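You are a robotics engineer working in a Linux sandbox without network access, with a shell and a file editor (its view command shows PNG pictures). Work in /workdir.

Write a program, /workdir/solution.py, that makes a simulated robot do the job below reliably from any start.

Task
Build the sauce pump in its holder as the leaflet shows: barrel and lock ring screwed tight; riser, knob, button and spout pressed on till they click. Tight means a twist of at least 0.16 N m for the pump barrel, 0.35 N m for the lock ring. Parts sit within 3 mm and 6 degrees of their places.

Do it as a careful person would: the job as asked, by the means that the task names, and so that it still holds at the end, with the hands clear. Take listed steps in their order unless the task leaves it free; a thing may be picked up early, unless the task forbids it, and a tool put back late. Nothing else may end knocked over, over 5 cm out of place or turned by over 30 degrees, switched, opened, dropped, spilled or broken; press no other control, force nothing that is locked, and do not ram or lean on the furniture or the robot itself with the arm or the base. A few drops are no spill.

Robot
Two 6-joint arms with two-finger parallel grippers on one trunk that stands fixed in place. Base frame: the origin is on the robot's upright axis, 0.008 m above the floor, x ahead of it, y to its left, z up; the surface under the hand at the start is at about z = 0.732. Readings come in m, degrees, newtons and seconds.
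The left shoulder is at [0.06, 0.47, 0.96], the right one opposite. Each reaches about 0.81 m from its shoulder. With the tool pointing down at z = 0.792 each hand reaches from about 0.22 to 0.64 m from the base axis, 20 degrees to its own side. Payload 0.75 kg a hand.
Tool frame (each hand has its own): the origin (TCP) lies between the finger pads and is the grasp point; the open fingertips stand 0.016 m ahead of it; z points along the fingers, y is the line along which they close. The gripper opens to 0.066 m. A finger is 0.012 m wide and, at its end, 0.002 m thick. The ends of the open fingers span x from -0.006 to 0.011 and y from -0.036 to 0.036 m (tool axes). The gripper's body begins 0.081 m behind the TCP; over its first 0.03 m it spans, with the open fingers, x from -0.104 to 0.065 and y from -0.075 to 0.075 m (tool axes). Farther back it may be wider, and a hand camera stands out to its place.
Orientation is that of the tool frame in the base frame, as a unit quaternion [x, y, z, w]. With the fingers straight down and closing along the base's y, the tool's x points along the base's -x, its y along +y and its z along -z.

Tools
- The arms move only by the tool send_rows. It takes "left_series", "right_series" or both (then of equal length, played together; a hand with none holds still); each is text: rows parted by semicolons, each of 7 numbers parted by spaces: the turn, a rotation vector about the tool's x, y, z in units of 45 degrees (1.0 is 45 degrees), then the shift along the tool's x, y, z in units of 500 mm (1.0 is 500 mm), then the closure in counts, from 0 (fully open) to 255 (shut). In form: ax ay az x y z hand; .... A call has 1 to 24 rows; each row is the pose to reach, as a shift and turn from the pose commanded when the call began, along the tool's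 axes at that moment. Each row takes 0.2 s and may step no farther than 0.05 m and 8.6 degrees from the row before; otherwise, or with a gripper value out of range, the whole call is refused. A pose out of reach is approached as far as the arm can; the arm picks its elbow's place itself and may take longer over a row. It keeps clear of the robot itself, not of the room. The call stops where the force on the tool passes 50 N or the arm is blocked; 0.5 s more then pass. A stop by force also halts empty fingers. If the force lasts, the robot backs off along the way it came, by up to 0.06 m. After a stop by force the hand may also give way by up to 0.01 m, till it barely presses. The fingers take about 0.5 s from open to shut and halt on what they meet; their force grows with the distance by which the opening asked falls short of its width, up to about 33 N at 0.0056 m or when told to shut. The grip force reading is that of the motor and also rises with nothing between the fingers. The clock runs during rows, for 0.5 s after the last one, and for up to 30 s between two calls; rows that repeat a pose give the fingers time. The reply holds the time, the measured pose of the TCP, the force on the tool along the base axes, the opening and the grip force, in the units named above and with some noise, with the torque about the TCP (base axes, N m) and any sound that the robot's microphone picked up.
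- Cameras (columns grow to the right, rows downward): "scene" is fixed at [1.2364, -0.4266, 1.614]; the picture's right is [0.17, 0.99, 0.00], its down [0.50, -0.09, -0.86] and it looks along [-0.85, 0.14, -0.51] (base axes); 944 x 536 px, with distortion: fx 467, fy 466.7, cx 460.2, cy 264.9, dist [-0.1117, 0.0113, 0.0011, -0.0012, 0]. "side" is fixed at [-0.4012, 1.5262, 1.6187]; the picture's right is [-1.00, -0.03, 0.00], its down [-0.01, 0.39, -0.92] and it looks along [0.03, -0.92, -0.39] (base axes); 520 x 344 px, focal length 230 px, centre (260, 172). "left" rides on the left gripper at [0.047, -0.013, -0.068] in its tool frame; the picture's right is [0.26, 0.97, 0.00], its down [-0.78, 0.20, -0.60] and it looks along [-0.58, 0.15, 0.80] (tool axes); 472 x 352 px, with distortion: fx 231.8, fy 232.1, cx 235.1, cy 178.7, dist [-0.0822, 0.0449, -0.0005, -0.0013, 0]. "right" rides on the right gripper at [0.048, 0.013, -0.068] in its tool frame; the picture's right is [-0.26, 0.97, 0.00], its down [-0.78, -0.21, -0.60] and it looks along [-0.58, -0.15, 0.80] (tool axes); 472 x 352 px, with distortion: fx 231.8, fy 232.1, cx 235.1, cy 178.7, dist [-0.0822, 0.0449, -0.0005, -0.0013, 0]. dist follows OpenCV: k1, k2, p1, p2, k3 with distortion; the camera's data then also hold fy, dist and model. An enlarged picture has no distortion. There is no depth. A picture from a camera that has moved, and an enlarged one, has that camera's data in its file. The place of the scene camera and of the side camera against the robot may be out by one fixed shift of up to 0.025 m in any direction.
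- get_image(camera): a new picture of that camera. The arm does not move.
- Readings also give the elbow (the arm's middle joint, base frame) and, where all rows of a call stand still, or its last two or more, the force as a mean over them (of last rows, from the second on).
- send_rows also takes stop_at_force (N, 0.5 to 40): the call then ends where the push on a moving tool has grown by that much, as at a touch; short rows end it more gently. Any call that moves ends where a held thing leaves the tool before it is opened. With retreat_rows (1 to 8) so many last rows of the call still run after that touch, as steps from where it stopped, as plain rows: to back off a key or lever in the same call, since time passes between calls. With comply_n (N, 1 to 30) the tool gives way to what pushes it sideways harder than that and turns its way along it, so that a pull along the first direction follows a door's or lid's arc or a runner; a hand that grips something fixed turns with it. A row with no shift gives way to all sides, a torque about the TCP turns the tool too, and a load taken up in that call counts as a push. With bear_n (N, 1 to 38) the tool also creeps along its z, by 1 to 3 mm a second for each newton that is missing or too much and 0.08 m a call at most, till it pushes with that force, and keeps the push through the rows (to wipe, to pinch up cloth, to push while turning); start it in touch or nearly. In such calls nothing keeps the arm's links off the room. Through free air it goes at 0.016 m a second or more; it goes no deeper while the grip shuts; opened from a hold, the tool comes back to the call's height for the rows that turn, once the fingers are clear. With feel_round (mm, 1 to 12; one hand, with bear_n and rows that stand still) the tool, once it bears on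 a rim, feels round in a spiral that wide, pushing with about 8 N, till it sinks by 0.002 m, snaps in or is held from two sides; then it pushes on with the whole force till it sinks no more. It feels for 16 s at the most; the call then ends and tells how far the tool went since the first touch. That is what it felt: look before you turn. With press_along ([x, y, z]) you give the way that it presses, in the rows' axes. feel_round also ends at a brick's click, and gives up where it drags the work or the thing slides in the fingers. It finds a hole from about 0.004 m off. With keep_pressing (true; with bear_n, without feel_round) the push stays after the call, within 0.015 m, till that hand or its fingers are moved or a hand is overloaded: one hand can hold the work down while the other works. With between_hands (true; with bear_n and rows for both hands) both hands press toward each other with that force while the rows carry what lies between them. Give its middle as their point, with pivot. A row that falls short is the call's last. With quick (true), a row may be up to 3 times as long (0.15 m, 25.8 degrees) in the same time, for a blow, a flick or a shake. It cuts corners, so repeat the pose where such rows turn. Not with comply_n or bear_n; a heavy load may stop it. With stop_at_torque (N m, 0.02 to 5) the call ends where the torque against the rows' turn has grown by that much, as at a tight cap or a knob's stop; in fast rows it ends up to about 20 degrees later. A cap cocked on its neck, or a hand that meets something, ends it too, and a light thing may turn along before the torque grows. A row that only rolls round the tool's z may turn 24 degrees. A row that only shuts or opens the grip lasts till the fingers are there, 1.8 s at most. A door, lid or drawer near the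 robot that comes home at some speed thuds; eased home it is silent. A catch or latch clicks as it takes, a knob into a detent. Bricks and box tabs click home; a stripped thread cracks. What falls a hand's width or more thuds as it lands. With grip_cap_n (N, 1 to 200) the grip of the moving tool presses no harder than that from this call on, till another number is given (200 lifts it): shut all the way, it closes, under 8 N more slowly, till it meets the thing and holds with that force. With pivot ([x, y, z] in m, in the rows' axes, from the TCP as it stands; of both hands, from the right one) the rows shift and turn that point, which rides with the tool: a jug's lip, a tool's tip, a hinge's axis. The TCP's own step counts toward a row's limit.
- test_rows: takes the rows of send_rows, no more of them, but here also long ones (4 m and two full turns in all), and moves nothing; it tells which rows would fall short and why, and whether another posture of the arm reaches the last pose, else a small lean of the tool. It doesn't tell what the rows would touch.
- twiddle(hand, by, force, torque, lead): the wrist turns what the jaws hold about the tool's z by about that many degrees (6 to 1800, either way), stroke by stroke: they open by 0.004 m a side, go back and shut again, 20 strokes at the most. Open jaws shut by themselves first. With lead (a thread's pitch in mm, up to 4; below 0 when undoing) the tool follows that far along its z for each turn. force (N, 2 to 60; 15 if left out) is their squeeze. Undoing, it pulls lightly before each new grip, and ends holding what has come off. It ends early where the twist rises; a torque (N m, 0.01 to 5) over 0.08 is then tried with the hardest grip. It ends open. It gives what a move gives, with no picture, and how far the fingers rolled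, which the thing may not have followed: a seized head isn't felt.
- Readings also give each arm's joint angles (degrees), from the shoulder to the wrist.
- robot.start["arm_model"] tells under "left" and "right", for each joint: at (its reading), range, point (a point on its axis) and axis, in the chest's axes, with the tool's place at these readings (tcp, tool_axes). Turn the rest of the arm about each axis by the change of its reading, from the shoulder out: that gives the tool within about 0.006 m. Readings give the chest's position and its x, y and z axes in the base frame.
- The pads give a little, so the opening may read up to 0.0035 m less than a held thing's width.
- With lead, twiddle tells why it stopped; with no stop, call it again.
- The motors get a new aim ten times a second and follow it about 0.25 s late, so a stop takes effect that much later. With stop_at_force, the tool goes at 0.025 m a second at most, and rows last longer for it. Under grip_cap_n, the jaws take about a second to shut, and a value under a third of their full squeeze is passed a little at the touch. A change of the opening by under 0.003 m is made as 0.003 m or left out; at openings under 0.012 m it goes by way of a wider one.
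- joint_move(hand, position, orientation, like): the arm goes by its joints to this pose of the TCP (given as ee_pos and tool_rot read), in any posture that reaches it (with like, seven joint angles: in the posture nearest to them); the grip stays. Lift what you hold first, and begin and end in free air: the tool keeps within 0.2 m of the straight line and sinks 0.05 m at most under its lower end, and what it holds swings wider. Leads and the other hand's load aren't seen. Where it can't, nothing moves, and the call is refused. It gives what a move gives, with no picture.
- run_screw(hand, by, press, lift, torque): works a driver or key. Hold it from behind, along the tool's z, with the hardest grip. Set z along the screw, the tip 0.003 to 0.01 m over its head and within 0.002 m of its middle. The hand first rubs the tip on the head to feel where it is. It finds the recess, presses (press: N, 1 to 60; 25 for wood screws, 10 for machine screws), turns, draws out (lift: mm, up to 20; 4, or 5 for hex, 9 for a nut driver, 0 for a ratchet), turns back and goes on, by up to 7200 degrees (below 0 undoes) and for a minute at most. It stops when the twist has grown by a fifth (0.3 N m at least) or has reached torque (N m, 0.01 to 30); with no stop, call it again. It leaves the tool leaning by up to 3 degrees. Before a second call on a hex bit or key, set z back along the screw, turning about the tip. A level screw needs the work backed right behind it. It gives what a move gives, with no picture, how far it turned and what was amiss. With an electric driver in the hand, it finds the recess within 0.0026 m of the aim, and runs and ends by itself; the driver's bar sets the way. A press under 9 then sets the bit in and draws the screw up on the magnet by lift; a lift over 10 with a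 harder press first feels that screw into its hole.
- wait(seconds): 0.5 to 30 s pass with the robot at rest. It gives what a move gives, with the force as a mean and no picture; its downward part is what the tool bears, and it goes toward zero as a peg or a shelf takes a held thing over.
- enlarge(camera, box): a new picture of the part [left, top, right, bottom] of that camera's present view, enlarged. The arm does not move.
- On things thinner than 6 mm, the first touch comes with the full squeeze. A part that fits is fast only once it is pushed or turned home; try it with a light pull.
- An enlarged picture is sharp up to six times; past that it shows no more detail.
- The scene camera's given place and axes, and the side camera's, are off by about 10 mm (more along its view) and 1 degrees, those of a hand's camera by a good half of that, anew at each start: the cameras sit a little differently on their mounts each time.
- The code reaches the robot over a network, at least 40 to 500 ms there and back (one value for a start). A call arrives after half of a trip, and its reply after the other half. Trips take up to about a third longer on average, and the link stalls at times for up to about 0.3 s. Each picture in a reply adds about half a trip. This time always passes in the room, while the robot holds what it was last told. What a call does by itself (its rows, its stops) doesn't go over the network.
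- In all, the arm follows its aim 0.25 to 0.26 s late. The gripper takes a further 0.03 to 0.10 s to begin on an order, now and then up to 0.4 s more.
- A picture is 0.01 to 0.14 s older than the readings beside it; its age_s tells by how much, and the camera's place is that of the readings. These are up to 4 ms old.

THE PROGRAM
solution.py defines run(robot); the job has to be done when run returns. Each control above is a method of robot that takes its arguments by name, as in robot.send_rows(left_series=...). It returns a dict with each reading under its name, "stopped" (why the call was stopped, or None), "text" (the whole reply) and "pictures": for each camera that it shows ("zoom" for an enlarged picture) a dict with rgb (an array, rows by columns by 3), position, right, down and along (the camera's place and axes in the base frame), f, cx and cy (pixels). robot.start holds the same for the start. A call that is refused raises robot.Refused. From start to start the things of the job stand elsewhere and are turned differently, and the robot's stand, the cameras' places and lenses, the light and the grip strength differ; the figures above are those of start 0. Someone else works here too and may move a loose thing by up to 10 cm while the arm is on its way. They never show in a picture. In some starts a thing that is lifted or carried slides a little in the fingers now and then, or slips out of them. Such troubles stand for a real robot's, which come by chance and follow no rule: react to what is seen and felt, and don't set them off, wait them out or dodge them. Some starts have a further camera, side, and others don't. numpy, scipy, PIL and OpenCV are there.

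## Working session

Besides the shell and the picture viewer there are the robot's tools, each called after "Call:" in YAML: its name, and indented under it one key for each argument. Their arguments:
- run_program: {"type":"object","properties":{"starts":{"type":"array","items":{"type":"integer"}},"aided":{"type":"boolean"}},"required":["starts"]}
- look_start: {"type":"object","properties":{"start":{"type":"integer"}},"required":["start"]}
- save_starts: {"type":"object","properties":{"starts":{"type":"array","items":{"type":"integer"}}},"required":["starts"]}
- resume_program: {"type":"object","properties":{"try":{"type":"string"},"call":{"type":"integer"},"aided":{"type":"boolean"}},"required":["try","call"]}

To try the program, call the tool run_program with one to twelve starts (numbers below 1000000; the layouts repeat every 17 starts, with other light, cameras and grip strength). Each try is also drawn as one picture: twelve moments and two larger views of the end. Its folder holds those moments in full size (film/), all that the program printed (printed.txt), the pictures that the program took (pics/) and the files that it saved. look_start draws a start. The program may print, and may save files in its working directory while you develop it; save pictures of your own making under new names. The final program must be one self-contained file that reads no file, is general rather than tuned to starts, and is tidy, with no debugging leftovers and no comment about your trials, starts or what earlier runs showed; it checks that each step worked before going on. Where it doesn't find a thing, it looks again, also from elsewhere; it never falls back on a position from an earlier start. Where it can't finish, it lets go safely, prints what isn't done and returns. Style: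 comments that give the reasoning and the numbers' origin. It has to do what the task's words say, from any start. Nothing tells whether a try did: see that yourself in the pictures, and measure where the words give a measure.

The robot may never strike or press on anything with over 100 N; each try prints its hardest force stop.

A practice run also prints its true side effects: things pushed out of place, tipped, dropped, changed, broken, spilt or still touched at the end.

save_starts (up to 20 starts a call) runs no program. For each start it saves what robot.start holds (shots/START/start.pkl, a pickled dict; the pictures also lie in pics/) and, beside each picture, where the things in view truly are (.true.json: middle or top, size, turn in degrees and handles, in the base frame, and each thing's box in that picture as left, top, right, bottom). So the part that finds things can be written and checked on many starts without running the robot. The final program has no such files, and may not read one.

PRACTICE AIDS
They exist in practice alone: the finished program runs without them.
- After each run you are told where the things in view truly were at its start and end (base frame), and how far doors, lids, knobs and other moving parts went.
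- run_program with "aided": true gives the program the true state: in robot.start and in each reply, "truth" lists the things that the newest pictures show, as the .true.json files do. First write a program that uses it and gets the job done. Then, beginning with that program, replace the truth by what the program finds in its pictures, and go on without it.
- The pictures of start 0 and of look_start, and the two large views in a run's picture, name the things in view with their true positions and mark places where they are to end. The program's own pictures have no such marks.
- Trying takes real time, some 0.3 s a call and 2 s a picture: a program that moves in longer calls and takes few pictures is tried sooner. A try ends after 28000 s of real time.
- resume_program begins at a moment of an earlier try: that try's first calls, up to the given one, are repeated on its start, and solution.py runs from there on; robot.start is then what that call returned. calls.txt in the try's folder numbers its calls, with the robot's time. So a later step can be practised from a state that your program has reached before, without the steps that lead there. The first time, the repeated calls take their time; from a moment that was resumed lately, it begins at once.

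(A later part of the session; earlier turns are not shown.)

View /workdir/tmp/a.png

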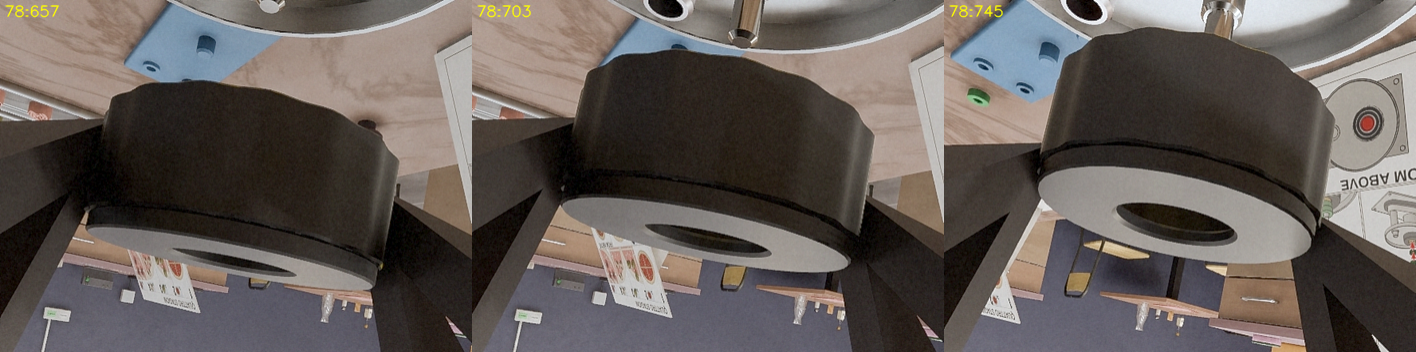

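```bash
cd /workdir && wc src/*.py && cat src/m_handle.py
```

```text
   107    317   2691 src/a_geometry.py
   286   1892  14350 src/b_arm.py
    64    353   3142 src/c_view.py
    96    809   5862 src/d_calibrate.py
   179   1188   9531 src/e_shapes.py
   154   1298   9630 src/f_parts.py
    27    185   1278 src/g_gripper.py
   154   1165   9103 src/h_fit.py
   195   1471  12302 src/i_find.py
   184   1282  10115 src/j_bench.py
   175   1229   9552 src/k_search.py
   222   1726  12323 src/l_plan.py
   233   1483  10569 src/m_handle.py
   471   3026  23418 src/n_build.py
  2547  17424 133866 total


# ---------------------------------------------------------------- handling parts

def measure_grip(bench):
    """See how the held part lies in the fingers, where it may have slid or swung round."""
    arm, thing = bench.working, bench.held
    thing.place, thing.views = arm.tool @ bench.grip, []
    bench.snap(arm, thing)
    view, shape, best = thing.views[-1], thing.shape, (0.7 * FOUND, bench.grip)
    if thing.kind is SPRING:
        shape, view = SPRING_ENVELOPE, outlined(view, thing.middle)
    for swing, spread, doubt in [(0, (1.2, 0.8, 1.2, 1.5, 2.5, 1.5), 0)] + [(swing, (4, 0.8, 4, 2, 9, 2), 0.03)
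                                                                            for swing in (0, -20, 20, -40, 40, -60, 60)]:
        if swing and best[0] > FOUND:
            break
        guess = view.tool @ turned(bench.grip, rot_y(swing), np.array([PAD_X, 0, TIP_Z / 2]))
        place, share = likeliest(shape, thing.kind.rolls(guess), [view], spread, view.tool, bench.hiders(thing))
        if share - doubt > best[0]:
            best = share - doubt, inverse(view.tool) @ thing.kind.like(place, view.tool @ bench.grip)
    log(" in hand", round(best[0], 2), fmt(best[1] @ inverse(bench.grip)), arm.gap)
    if best[1] is bench.grip and not holds(arm, bench.width):
        raise Lost("it is no longer in the fingers")
    bench.grip, thing.place = best[1], arm.tool @ best[1]


def holds(arm, width):
    """Whether the fingers have shut on something of this width. The pads give by up to 3.5 mm."""
    return max(width - 4.5 * MM, 0.5 * MM) < arm.gap < width + 1.5 * MM


def take(bench, thing, hold, lift):
    """Pick a part up, unless a last look shows that it lies too far off for this hold."""
    arm, planned = hold.arm, thing.place
    bench.travel(arm, arm.postures(drawn_back(hold.tool, 40 * MM)), hold.gap)
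    bench.snap(arm, thing)
    thing.clarity = bench.measure(thing, (3, 3, 0.8, 1, 1, 3), 1)
    log(" hover", round(thing.clarity, 2), fmt(inverse(planned) @ thing.place))
    if thing.clarity < FOUND:
        raise Lost("it is no longer there")
    if thing.kind.apart(planned, thing.place) > 5 * MM:
        return
    tool = thing.place @ inverse(planned) @ hold.tool
    arm.settle(tool, tool[:3, 2], 1.6 * MM)
    # The closing fingers centre the part between them.
    grip = shifted(inverse(arm.tool) @ thing.place, [0, -(inverse(arm.tool) @ tool)[1, 3], 0])
    arm.set_gap(0)
    log(" gap", arm.gap, round(hold.width, 4))
    if not holds(arm, hold.width):
        raise Lost("the fingers missed it")
    bench.held, bench.grip, bench.width, bench.origin = thing, grip, hold.width, thing.place
    arm.load, start = thing.kind.bulk.mass, arm.tool
    # What is too heavy to lift so far out is drawn nearer first.
    for pull in (0, 0.03, 0.06, 0.09):
        arm.move(shifted(start, lift * UP + pull * arm.inward(start[:3, 3])), 10 * MM)
        if arm.tool[2, 3] - start[2, 3] > 0.4 * lift or burden(arm.q, arm.load) < HEAVY:
            break
    measure_grip(bench)


def height_over(bench, place):
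    return (bench.working.tool @ bench.grip)[2, 3] - place[2, 3]


def steer(bench, place, poses, force=0):
    """Take the held part through poses over a place, pressing it down. Returns the height that it gets to."""
    bench.working.bear(poses @ inverse(bench.grip), force, bench.grip[:3, 3])
    trace(bench, place)
    # The valve block tips out of its holder if the pump is pushed aside.
    if length((bench.working.tool @ bench.grip - place)[:2, 3]) > 6 * MM:
        raise Trouble("it is pushed aside")
    return height_over(bench, place)


def glide(bench, place, heights, force=0):
    return steer(bench, place, [shifted(place, height * UP) for height in heights], force)


def sink(bench, place, lowest):
    """Lower the held part over a place until it rests, or is down to lowest. Returns its height.

    The arm gives by 1 mm for 2 N, so a step of 4 mm that is blocked presses lightly and shows as a lag.
    Sticking joints also lag for a step or two, but then hardly any force is read.
    """
    height, stalls = height_over(bench, place), 0
    while height > lowest and stalls < (2 if bench.working.force[2] > 4 else 4):
        step = 2 * MM if stalls else min(4 * MM, height - lowest + 2 * MM)
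        before, height = height, glide(bench, place, height - step * np.array([0.4, 0.7, 0.85, 0.94, 0.98, 1]), 2 * stalls)
        stalls = stalls + 1 if before - height < 0.8 * MM else 0
    trace()
    return height


def sunflower(k):
    """Points that cover a disc evenly, from its middle outward."""
    return rot_z(137.5 * k) @ [0.5 * MM * np.sqrt(k), 0, 0]


def rock(bench, place, home):
    """Walk a part down a rod that it grips, by rocking it. Under a plain push the soft arm would lunge as it frees.

    Where it stalls above the height home it is pressed harder, and a little aside in case it rests on a rim.
    """
    height, force, stalls = height_over(bench, place), 6, 0
    axis = bench.working.inward(place[:3, 3])
    while height > 1.5 * MM and force < 24:
        here = shifted(place, height * UP + sunflower(2 * stalls))
        poses = [turned(here, rot(axis * np.radians(tilt)), apply(here, bench.held.shape.middle))
                 for tilt in (-4, 0, 4, 0) * 4 + (0,)]
        before, height = height, steer(bench, place, poses, force)
        force, stalls = (force + 2, stalls + 1) if before - height < 0.8 * MM else (max(force - 1, 5), 0)
        if before - height > 6 * MM or stalls > 1 and height < home:
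            break
    trace()
    if force >= 24:
        raise Trouble("it sticks on the rod")


def peck(bench, place, rim):
    """Find the opening for a part that rests on a rim at this height. Returns the place where it went in.

    It is lifted and set down on point after point: sliding it would drag the loose parts along.
    """
    arm, bias, depth = bench.working, np.zeros(3), 3.5 * MM
    for offset in map(sunflower, range(18)):
        spot = shifted(place, offset - bias)
        if glide(bench, spot, rim + np.r_[MM * np.array([4, 6, 6, 4, 2.5, 1.5, 0.7]), np.linspace(0, -depth, 6)]) < rim - 1.5 * MM:
            trace()
            return spot
        bias[:2] += 0.35 * ((arm.tool @ bench.grip)[:3, 3] - place[:3, 3] - offset)[:2]
        # It is to be set down with 3 to 7 N.
        depth = np.clip(depth + 0.7 * MM * np.sign(arm.force[2].clip(3, 7) - arm.force[2]), 3.5 * MM, 7 * MM)
    trace()
    raise Trouble("it does not go in")


def feed(bench, place, lowest, home, rubbing):
    """Lower the held part into a place, past all rims. Returns the line it took.

    Below the height rubbing it grips the rod. It is in once it rests below the height home.
    """
    spot = place
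    for _ in range(10):
        height = sink(bench, spot, lowest)
        if height < rubbing:
            rock(bench, place, home)
        if height < home:
            return spot
        if height >= rubbing:
            spot = peck(bench, place, height)
    raise Trouble("it does not go in")


def stir(bench, place):
    """Swivel the lid on the barrel. Its small hole may hang on the riser's shoulder unfelt, as it tips in the fingers."""
    for height in (4 * MM, 1 * MM):
        steer(bench, place, [shifted(place, height * UP) @ pose(rot_z(2.5 * np.sin(phase)), [1.2 * MM * np.cos(phase), 0, 0])
                             for phase in np.radians(range(0, 720, 36))] + [shifted(place, height * UP)] * 2)
    sink(bench, place, -1 * MM)


def back_off(arm, points):
    """Draw the hand back along its fingers until they are well clear of these points, as far as the arm can."""
    goal = None
    for by in np.arange(20, 91, 10) * MM:
        if not arm.reaches(drawn_back(arm.tool, by)):
            break
        goal = drawn_back(arm.tool, by)
        if by > 35 * MM and hand_clearance(apply(inverse(goal), points), arm.gap)[0] > 15 * MM:
            break
    if goal is not None:
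        arm.move(goal, 8 * MM)


def let_go(bench, opening):
    arm, thing = bench.working, bench.held
    arm.load = 0
    arm.bear([arm.tool] * 2, 0)
    thing.place, thing.views, bench.held = arm.tool @ bench.grip, [], None
    arm.set_gap(bench.width + opening)
    back_off(arm, thing.skin)


def hover(bench, place, height):
    """Carry the held part to this height over a place. Returns False if it has slid so that the hold is no good."""
    arm, before = bench.working, bench.grip
    bench.travel(arm, arm.postures(shifted(place, height * UP) @ inverse(bench.grip)))
    measure_grip(bench)
    return bench.held.kind.apart(before, bench.grip) < 3 * MM


def put_down(bench, hold):
    """Put the held part on the table, unless it has slid so that the hold is no good. Returns whether it did."""
    thing, place = bench.held, hold.tool @ bench.grip
    if hover(bench, place, hold.stop.lift):
        if sink(bench, place, -3 * MM) > 6 * MM:
            bench.working.move(shifted(bench.working.tool, 20 * MM * UP), 10 * MM)
            bench.shunned.append(place[:2, 3])
            raise Trouble("it does not come down to the table")
        let_go(bench, hold.stop.opening)
        thing.place = thing.kind.like(hold.stop.rest.place)
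    return not bench.held


def bring(bench, thing, goal, aside=False):
    """Get a part to hover over the goal, by way of stopovers if need be, and return its pose at the goal.

    With aside, get it only to a stopover.
    """
    for _ in range(12):
        hold = next_hold(bench, thing, goal, aside)
        log("hold", hold.arm.name, "lean", round(angle_between(hold.tool[:3, 2], -UP)), hold.tool[:3, 3], "pick" if not bench.held else "goal" if hold.stop is goal else "put", np.degrees(hold.arm.solve(hold.tool)[0]).round())
        if not bench.held:
            # What is stuck part way into the pump has to be lifted straight out.
            offset = goal.place[:3, 3] + goal.lift * UP - thing.place[:3, 3]
            take(bench, thing, hold, max(30 * MM, offset[2] * (length(offset[:2]) < 10 * MM)))
        elif hold.stop is goal:
            place = hold.tool @ bench.grip
            if hover(bench, place, goal.lift):
                return place
        elif put_down(bench, hold) and aside:
            return thing.place
    raise Trouble("it keeps shifting")


def free_hand(bench):
    """Open the fingers a little and draw them back from whatever they are at."""
    arm, bench.held = bench.working, None
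    arm.load = 0
    arm.bear([arm.tool] * 2, 0)
    if arm.closure == 255:
        arm.set_gap(arm.gap + OPENING)
    back_off(arm, bench.obstacles())
```

```bash
cd /workdir && cat src/n_build.py
```

```text
# ---------------------------------------------------------------- building the pump

class Step:
    """How a part goes into the pump, in millimetres in the pump's frame.

    Its foot passes the first rim at the height mouth and ends at seat; the landmark is the part that shows where.
    It is let go short above the seat: there its thread begins, or the fingers can follow no farther.
    Below the height rubs it may grip the rod. If it catches on its way down, it hangs tilted by so many degrees.
    """

    def __init__(self, kind, landmark, x, mouth, seat, short=0, opening=12, snaps=False, torque=0.0, rubs=0, hangs=0):
        self.kind, self.landmark, self.snaps, self.torque, self.hangs = kind, landmark, snaps, torque, hangs
        self.seat = pose(position=np.array([x, 0, seat]) * MM)
        self.depth, self.short, self.opening = (mouth - seat - short) * MM, short * MM, opening * MM
        self.rubbing, self.thread = (rubs - seat) * MM, self.short if torque else 0

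    def goal(self, pump):
        return Stop(shifted(pump.place @ self.seat, self.short * UP), 0, self.depth + 22 * MM, self.opening)

    def holds(self, pump, thing):
        """Whether a part sits at this place, or on its thread, as closely as the cameras can tell."""
        place = shifted(pump.place @ self.seat, self.thread * UP)
        found = self.kind.like(thing.place, place)
        shift = apply(found, thing.shape.middle) - apply(place, thing.shape.middle)
        return length(shift[:2]) < 5 * MM and abs(shift[2]) < 4 * MM and distance(place, found)[1] < (self.hangs / 2 or 6)


# The order is the leaflet's.
STEPS = (Step(BLOCK, HOLDER, 0, 18, 5),
         Step(BALL, BLOCK, 0, 39, 17, short=17, opening=5),
         Step(BALL, BLOCK, SPAN, 39, 17, short=22, opening=5),
         Step(BARREL, BLOCK, 0, 39, 27, short=4, opening=24, torque=0.16),
         Step(RISER, BLOCK, SPAN, 39, 27, opening=20, snaps=True),
         Step(SPRING, BARREL, 0, 128, 27, short=76, opening=6),
         Step(PISTON, BARREL, 0, 128, 72),
         Step(GUIDE, BARREL, 0, 178, 118, rubs=163),
         Step(LID, GUIDE, 0, 178, 112, hangs=5),
         Step(LOCK_RING, GUIDE, 0, 178, 115, short=6, torque=0.35),
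         Step(RING, LOCK_RING, 0, 178, 142, rubs=163),
         Step(RING, LOCK_RING, 0, 178, 151, rubs=163),
         Step(KNOB, RING, 0, 178, 167, snaps=True),
         Step(BUTTON, KNOB, 0, 190, 185, snaps=True),
         Step(SPOUT, RISER, SPAN, 136, 119, snaps=True))
PITCH = 2 * MM
EARLY = 150  # degrees; a thread gets tight within 30 degrees of its end
HOLD_DOWN = 12  # newtons that keep the loose valve block in its holder while a thread is turned
PRESSES = range(8, 45, 6)  # newtons; a push fit takes up to about 32
PRESSING_HEIGHT = {RISER: 109 * MM, KNOB: 18 * MM, BUTTON: 15 * MM, SPOUT: 32 * MM}
TURNING_HEIGHT = {BARREL: 86 * MM, LOCK_RING: 22 * MM}  # where the TCP sets the pads on the part's widest ring


class Pump:
    """The parts mounted so far. They move as one, as the valve block has some play in the holder."""

    def __init__(self, bench):
        if not any(thing.kind is HOLDER for thing in bench.things):
            bench.things.append(find_again(bench, HOLDER))
        self.holder = holder = next(thing for thing in bench.things if thing.kind is HOLDER)
        self.parts = []
        self.place = pose(rot_z(bearing(holder.place[:3, 0])), holder.place[:3, 3])

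    def part(self, kind):
        return [thing for thing in (self.holder, *self.parts) if thing.kind is kind][-1]

    def loose(self, bench, *kinds):
        return [thing for thing in bench.things if thing.kind in kinds and thing not in self.parts]

    def move(self, change, landmark):
        self.place = change @ self.place
        for thing in {landmark, *self.parts}:
            thing.place = change @ thing.place

    def sighted(self, bench, landmark):
        """The share of a landmark's lines that its newest picture shows, and by how much the pump is then off."""
        turn = 0.7 if landmark.kind in (HOLDER, BLOCK) else 0.001
        place, share = fit(landmark.shape, landmark.place, landmark.views[-1:], (1.8, 1.8, 2.5, 0.001, 0.001, turn),
                           hiders=bench.hiders(landmark))
        log(" mouth", round(share, 2), (place[:3, 3] - landmark.place[:3, 3]) / MM)
        return share, place @ inverse(landmark.place)


def peek(bench, thing, marks):
    """Take a close-up of these points of a thing, moving the hand aside just so far that its load does not hide them."""
    arm, points, choices = bench.working, bench.obstacles(), []
    room = bench.clearance(arm, arm.q, points).clip(max=SAFE) - 5 * MM
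    for reach, heading in [(0, 0), *itertools.product((0.02, 0.04, 0.06, 0.09, 0.12), range(0, 360, 30))]:
        q, fine = arm.solve(shifted(arm.tool, rot_z(heading) @ [reach, 0, 0]))
        if not reach or fine and np.all(bench.clearance(arm, q, points) > room):
            eye = apply(arm.forward(q), arm.mount[:3, 3])
            again = any(length(eye - view.eye) < 15 * MM for view in thing.views)
            choices.append((bench.shown(arm, q, thing, marks) - 4 * reach - 0.05 * strain(q) - 0.5 * again, q))
    q = max(choices, key=itemgetter(0))[1]
    arm.follow(arm.arc(arm.q, q, 15 * MM))
    bench.held.place = arm.tool @ bench.grip
    thing.views.append(arm.close_up(marks, 1.5))


def locate_mouth(bench, pump, step):
    """Measure the pump's place from the posture that will mount the part, so that the arm's own errors cancel."""
    landmark, mouth = pump.part(step.landmark), apply(pump.place @ step.seat, (step.short + step.depth) * UP)
    away = np.linalg.norm((landmark.skin - mouth) * [1, 1, 3], axis=1)
    marks, landmark.views = landmark.skin[away < away.min() + 15 * MM], []
    share, change = 0, None
    for _ in range(3):
        if share < 1.4 * FOUND:
            peek(bench, landmark, marks[::len(marks) // 40 + 1])
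            share, change = max((share, change), pump.sighted(bench, landmark), key=itemgetter(0))
    if share < FOUND:
        raise Trouble(f"the {step.landmark.name} does not show where it should")
    pump.move(change, landmark)
    return change


def locate_part(bench, pump, thing):
    """Measure a mounted part with the hand that hovers over it: the two arms may disagree by 5 mm."""
    bench.snap(bench.working, thing)
    share, change = pump.sighted(bench, thing)
    if share > 1.2 * FOUND:
        pump.move(change, thing)


def snap_home(bench, place):
    """Press the held part ever harder until it is heard to snap in, or slides in the fingers."""
    lowest = min(height_over(bench, place) - 4 * MM, -2.5 * MM)
    for force in PRESSES:
        if bench.working.snaps or glide(bench, place, [height_over(bench, place) - 1 * MM] * 3, force) < lowest:
            break
    trace()


def press(bench, pump, thing):
    """Press a part home with the tips of the shut fingers."""
    top, points, choices = apply(thing.place, PRESSING_HEIGHT[thing.kind] * UP), bench.obstacles(thing), []
    tip = np.array([PAD_X, 0, TIP_Z])
    for arm, lean, heading in itertools.product(bench.arms, range(0, 46, 5), SPINS):
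        tool = tool_pose(top, heading, lean) @ pose(position=-tip)
        q, fine = arm.solve([tool, shifted(tool, 25 * MM * UP)])
        if fine.all() and elbow_room(points, tool, 0, 0) > 2 * MM:
            choices.append(((lean / 25) ** 2 + strain(q).max(), arm, tool))
    if not choices:
        raise Trouble("no hand can press it")
    _, arm, tool = min(choices, key=itemgetter(0))
    bench.travel(arm, arm.postures(shifted(tool, 25 * MM * UP)), 0)
    locate_part(bench, pump, thing)
    tool = shifted(tool, apply(thing.place, PRESSING_HEIGHT[thing.kind] * UP) - top)
    arm.settle(shifted(tool, 7 * MM * UP), -UP, 1.2 * MM, tip)
    arm.snaps = 0
    for force in (0, 2, 4, *PRESSES):
        if not arm.snaps and length((arm.tool - tool)[:2, 3]) < 5 * MM:
            arm.bear([shifted(tool, (arm.tool[2, 3] - tool[2, 3] - (2 if force < 8 else 1) * MM) * UP)] * 3, force, tip)
            log(" press", force, miss(arm, tool), arm.force, extra(arm))
    arm.bear([arm.tool] * 2, 0)
    arm.move(shifted(tool, 25 * MM * UP), 8 * MM)
    if not arm.snaps:
        print(f"The {thing.kind.name} was pressed on firmly, but no click was heard.")


def draw_out(bench, place, depth):
    """Lift the held part straight out of a place. Returns whether it came clear."""
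    arm = bench.working
    for more in (18 * MM, 30 * MM):
        heights = np.linspace(height_over(bench, place), depth + more, 14)
        arm.follow(arm.postures([shifted(place, height * UP) @ inverse(bench.grip) for height in heights]))
        if height_over(bench, place) > depth + 8 * MM:
            return True
    return False


def line_up(bench, pump, step, thing):
    """Get a part to hang just above its mouth. Returns its pose at its place."""
    goal = step.goal(pump)
    off = thing.middle - apply(goal.place, thing.shape.middle)
    if not bench.held and length(off[:2]) < 5 * MM and -5 * MM < off[2] < step.rubbing:
        # It sticks on the rod. If it were lifted, the piston would come along.
        take(bench, thing, next_hold(bench, thing, goal, False), 0)
        if bench.held:
            return shifted(thing.kind.like(goal.place, thing.place), (thing.place - goal.place)[:3, 3] * [1, 1, 0])
    place = bring(bench, thing, goal)
    arm, place = bench.working, locate_mouth(bench, pump, step) @ place
    arm.move(shifted(place, (step.depth + 18 * MM) * UP) @ inverse(bench.grip), 12 * MM)
    arm.settle(shifted(place, (step.depth + 4 * MM) * UP) @ inverse(bench.grip), -UP, 0.8 * MM, bench.grip[:3, 3])
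    return place


def insert(bench, pump, step, thing):
    """Lower a part into its place and let go. Returns whether it was heard to snap in."""
    place = line_up(bench, pump, step, thing)
    arm = bench.working
    arm.snaps = 0
    try:
        # Heights are known to 2 mm or so. Apart from the button's, no rim is under 7 mm above a part's place.
        lowest, home = (1 if step.short > step.thread else -4) * MM, min(4.5 * MM, 0.6 * step.depth)
        if step.depth:
            place = feed(bench, place, lowest, home, step.rubbing)
        if step.hangs:
            stir(bench, place)
        if step.snaps:
            snap_home(bench, place)
    except Lost:
        raise
    except Trouble:
        trace()
        # A part that grips the rod is left there, as it would draw the piston out.
        if not arm.snaps and height_over(bench, place) > step.rubbing and draw_out(bench, place, step.depth):
            raise
    log(" release", true(thing.kind.name))
    let_go(bench, step.opening)
    return arm.snaps > 0


def shows_in_place(bench, pump, step, thing):
    """Look whether a part that was let go has come to its place: from where the hand is, then from elsewhere.

    A slight tilt shows only from the side.
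    """
    expected = thing.kind.like(shifted(pump.place @ step.seat, step.thread * UP))
    hanging = [expected @ pose(rot_y(-step.hangs), 2 * MM * UP)] if step.hangs else []
    for slant in (55, 45) if hanging else (None, 5, 35):
        thing.place = expected
        if slant:
            bench.look(thing, slant)
        else:
            bench.snap(bench.working, thing)
        share = bench.measure(thing, (1.5, 1.5, 1.5, 2, 2, 2), 1 + len(hanging), hanging)
        log(" after", round(share, 2), fmt(inverse(expected) @ thing.place), true(thing.kind.name))
        if share > max(FOUND, 0.6 * thing.clarity) and step.holds(pump, thing):
            return True
    return False


def longest_stroke(bench, thing):
    """The arm and its poses, 4 degrees apart, that turn a mounted part farthest clockwise.

    An upright hand only rolls its wrist. Where the arms are too short for that, a leaning hand circles the part.
    """
    points, centre, best = bench.obstacles(thing), apply(thing.place, TURNING_HEIGHT[thing.kind] * UP), (0, None, None)
    for arm, lean, roll in itertools.product(bench.arms, range(0, 41, 5), (0, 180)):
        tools = np.array([tool_pose(centre, -heading, lean, roll) for heading in range(0, 720, 4)])
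        q, fine = arm.solve([tools, drawn_back(tools, 22 * MM)])
        good = fine.all(0) & (strain(q).max(0) < 1.2)
        good[1:] &= np.abs(np.diff(q[0], axis=0)).max(1) < 0.3
        for run in np.split(np.arange(len(tools)), np.nonzero(~good)[0]):
            run = run[1:73]
            merit = len(run) * np.exp(-lean / 30 - strain(q[0, run]).sum() / (len(run) + 1))
            if merit > best[0] and all(elbow_room(points, tool, FULL_GAP, FULL_GAP) > 0 for tool in tools[run[::4]]):
                best = merit, arm, tools[run]
    if best[1] is None:
        raise Trouble("no hand can turn it")
    return best[1:]


def turn(arm, first, span, left, torque, force):
    """Turn the gripped part by up to span degrees. Returns how far it went, whether it is tight and whether the pads slid.

    The twist is read between short calls, as a stop on torque misses a thread that is tight from the outset.
    The calls get shorter still when few degrees of the thread are left.
    """
    # The joints' friction shows in the reading, the more so the more the hand leans.
    friction = 0.12 + 0.12 * length(first[:2, 2])
    start, width, angle, firm, miss = shifted(first, (arm.tool[2, 3] - first[2, 3]) * UP), arm.gap, 0, 0, np.zeros(3)
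    arm.bear([start] * 2, force)
    while angle < span and firm < 2 and abs(arm.gap - width) < 2 * MM and length(miss) < 4.5 * MM:
        step = 1 if arm.moment[2] > friction + 0.13 else np.clip(left - angle - 20, 4, 32)
        angles = np.linspace(angle, min(angle + step, span), int(step / 4) + 2)[1:]
        tools = [shifted(turned(start, rot_z(-each), start[:3, 3]), -PITCH * each / 360 * UP) for each in angles]
        arm.bear(tools, force)
        angle, miss = angles[-1], (arm.tool - tools[-1])[:3, 3]
        firm = firm + 1 if arm.moment[2] > torque + friction + 0.12 else 0
        _tr.append(f"{angle:.0f}:{arm.moment[2]:.2f}/{arm.force[2]:.0f}/{distance(arm.tool, tools[-1])[1]:.1f}/{distance(arm.tool, tools[-1])[0] / MM:.1f}{extra(arm)}")
    trace()
    arm.bear([arm.tool] * 2, 0)
    return angle, firm >= 2, miss[2] < -3.5 * MM


def screw(bench, pump, step, thing):
    """Turn a part that stands on its thread until it is tight, stroke by stroke."""
    arm, tools = longest_stroke(bench, thing)
    log(" stroke", arm.name, len(tools) * 4, "lean", round(angle_between(tools[0][:3, 2], -UP)), np.degrees(arm.solve(tools[[0, -1]])[0]).round().tolist())
    begun, force, higher = thing.place, HOLD_DOWN, 0
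    left = 360 * (begun - pump.place @ step.seat)[2, 3] / PITCH
    bench.travel(arm, arm.postures(drawn_back(tools[0], 45 * MM)), FULL_GAP)
    locate_part(bench, pump, thing)
    while True:
        first = shifted(tools[0], (thing.place - begun)[:3, 3] + higher * UP)
        arm.settle(first, first[:3, 2], 1.5 * MM)
        arm.set_gap(0)
        angle, tight, slid = turn(arm, first, 4 * len(tools) - 4, 0 if higher else left, step.torque, force)
        left -= angle
        thing.place = shifted(pump.place @ step.seat, PITCH * max(left, 0) / 360 * UP)
        # Slippery pads need their hold for the twist. A thread may take up to a turn to catch.
        force, done = max(force - 4 * slid, 4), tight or left < -400
        if tight and left > EARLY and higher < 4 * MM:
            # The fingertips may have rubbed on what is below.
            done, higher = False, higher + 2.5 * MM
        arm.set_gap(FULL_GAP)
        arm.move(drawn_back(arm.tool, (45 if done else 22) * MM), 8 * MM)
        if done:
            break
        arm.follow(arm.postures(drawn_back(tools[:int(angle / 4) + 1:2][::-1], 22 * MM)))
    log(" tight", tight, left, force, true(thing.kind.name))
    if not tight:
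        print(f"The {thing.kind.name} was turned until the fingers slipped, but the full twist was not felt.")
    elif left > EARLY:
        print(f"The {thing.kind.name} is tight {left:.0f} degrees before the end of its thread, so it may sit high.")


def in_the_way(bench, pump, ghost, thing):
    """Whether a part lies where these points of the pump will be, or will be hard to take once they are there."""
    away = cKDTree(ghost).query(thing.skin)[0].min()
    # The fingers that set the valve block down come to just above the holder's wall, which a ball hardly tops.
    if away < (6 if thing.kind is BALL else 25) * MM or away > 0.25:
        return away < 0.25
    choices, points = sorted(picks(bench, thing), key=itemgetter(0)), bench.obstacles(thing)

    def easiest(*clouds, best=np.inf):
        for hold in choices:
            if hold.cost < best:
                best = min(best, hold.cost + sum(crowding(cloud, hold) for cloud in clouds))
        return best

    if easiest(points) == np.inf:
        points = bench.obstacles(*pump.loose(bench, *PARTS))
    limit = easiest(points) + STOPOVER
    return limit <= easiest(points, ghost, best=limit) < np.inf


def blocker(bench, pump, step, thing):
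    """A loose part near this one or near its goal, without which there would be a way; or None."""
    goal, others = step.goal(pump), [other for other in pump.loose(bench, *PARTS) if other is not thing]
    for other in sorted(others, key=lambda other: cdist(other.skin, [thing.middle, goal.place[:3, 3]]).min())[:5]:
        bench.things.remove(other)
        first = cheapest_chain(bench, thing, goal, free_stops(bench, thing), False)[1]
        bench.things.append(other)
        if first:
            return other
    return None


def find_on_pump(bench, pump, step):
    """A part that sits anywhere on its way into the pump, or None."""
    for height in np.arange(step.thread, step.short + step.depth + 10 * MM, 20 * MM):
        merit, thing = examine(bench, step.kind, [shifted(pump.place @ step.seat, (height + more * MM) * UP) for more in (0, -7, 7)])
        if merit > FOUND:
            return thing
    return None


def recover(bench, pump, step, thing, ghost):
    """Find a part that got lost, on its way from where it was last seen to where its ghost is."""
    bench.things.remove(thing)
    if length((ghost.middle - apply(pump.place @ step.seat, thing.shape.middle))[:2]) < 20 * MM:
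        bench.ghosts = [ghost]
        found = find_on_pump(bench, pump, step)
    else:
        merit, found = examine(bench, thing.kind, [thing.place]) if sunk(bench, thing.kind, thing.place) > -15 * MM else (0, None)
        found = merit > 1.3 * FOUND and found
    found = found or find_again(bench, step.kind, thing.middle, ghost.middle)
    thing.place, thing.views, bench.ghosts = found.place, found.views, []
    bench.things.append(thing)
    log("found", thing.middle, true(thing.kind.name))


def persist(bench, pump, step, thing, action, clearing=False):
    """Carry out an action on a part. If it goes wrong, start over, and first find the part unless it is still held."""
    for tries_left in reversed(range(7)):
        try:
            return action(bench, pump, step, thing)
        except Trouble as trouble:
            print(f"{thing.kind.name}: {trouble}")
            log("TROUBLE", trouble, true(thing.kind.name), extra(bench.working))
            ghost = Thing(step.kind, bench.working.tool @ bench.grip if bench.held else thing.place)
            if isinstance(trouble, Lost) or not bench.held:
                free_hand(bench)
            if not tries_left:
                raise
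            other = isinstance(trouble, Barred) and not (clearing or bench.held) and blocker(bench, pump, step, thing)
        if other:
            log("ASIDE blocker", other.kind.name)
            persist(bench, pump, [later for later in STEPS if later.kind is other.kind][-1], other, set_aside, True)
        elif not bench.held:
            recover(bench, pump, step, thing, ghost)


def set_aside(bench, pump, step, thing):
    bring(bench, thing, step.goal(pump), aside=True)


def set_in(bench, pump, step, thing):
    """Get a part to its place. Returns whether it was heard to snap in."""
    if not bench.held and step.holds(pump, thing):
        return False
    snapped = insert(bench, pump, step, thing)
    if not shows_in_place(bench, pump, step, thing):
        if not snapped:
            raise Lost("it does not show at its place")
        # Pulling it off would lift the whole pump.
        print(f"The {thing.kind.name} has clicked, but does not show quite at its place.")
    return snapped


def fasten(bench, pump, step, thing):
    """Screw or press on a part that is in place. It is not taken off again, as the valve block would come along."""
    thing.place = shifted(pump.place @ step.seat, step.thread * UP)
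    for tries_left in reversed(range(3)):
        try:
            return screw(bench, pump, step, thing) if step.torque else press(bench, pump, thing)
        except Trouble as trouble:
            print(f"{thing.kind.name}: {trouble}")
            log("TROUBLE", trouble, true(thing.kind.name), extra(bench.working))
            free_hand(bench)
            if not tries_left:
                raise
        check_pump(bench, pump)


def check_pump(bench, pump):
    """Look whether the valve block still sits in its holder."""
    block = pump.part(BLOCK)
    bench.look(block, 45)
    place, share = fit(block.shape, block.place, block.views[-1:], (2, 2, 1, 1, 1, 1), hiders=bench.hiders(block))
    if share < FOUND or BLOCK.apart(place, block.place) > 6 * MM:
        raise Trouble("the valve block has left its holder")


def carry_out(bench, pump, step):
    """One step of the leaflet, after moving the later parts that it would cover up."""
    if step.kind in (BLOCK, BARREL, RISER, LID):
        ghost = apply(pump.place @ step.seat, step.kind.shape.skin)
        for later in STEPS[STEPS.index(step) + 1:]:
            for thing in pump.loose(bench, later.kind):
                if in_the_way(bench, pump, ghost, thing):
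                    log("ASIDE", thing.kind.name)
                    persist(bench, pump, later, thing, set_aside)
    if not pump.loose(bench, step.kind):
        bench.things.append(find_again(bench, step.kind))
    thing = pump.loose(bench, step.kind)[0]
    snapped = persist(bench, pump, step, thing, set_in)
    if step.torque or step.snaps and not snapped:
        fasten(bench, pump, step, thing)
    thing.place = pump.place @ step.seat
    pump.parts.append(thing)


def withdraw(bench):
    """Put down what is still held, and take the hands clear."""
    for _ in range(3):
        if bench.held:
            points = bench.obstacles()
            choices = [hold for stop in free_stops(bench, bench.held) + [Stop(bench.origin, 5 * STOPOVER)] for hold in puts(bench, stop)]
            if choices:
                put_down(bench, min(choices, key=lambda hold: hold.cost + crowding(points, hold)))
    if bench.working:
        bench.travel(bench.working, PARKED)


def run(robot):
    bench, steps = Bench(robot), list(STEPS)
    try:
        take_stock(bench)
        pump = Pump(bench)
        while steps:
            carry_out(bench, pump, steps[0])
            del steps[0]
    except (Trouble, robot.Refused) as trouble:
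        print(f"Stopped: {trouble}. Not done:", ", ".join(step.kind.name for step in steps))
    try:
        withdraw(bench)
    except (Trouble, robot.Refused) as trouble:
        print(f"The hands are not back at rest: {trouble}")
```

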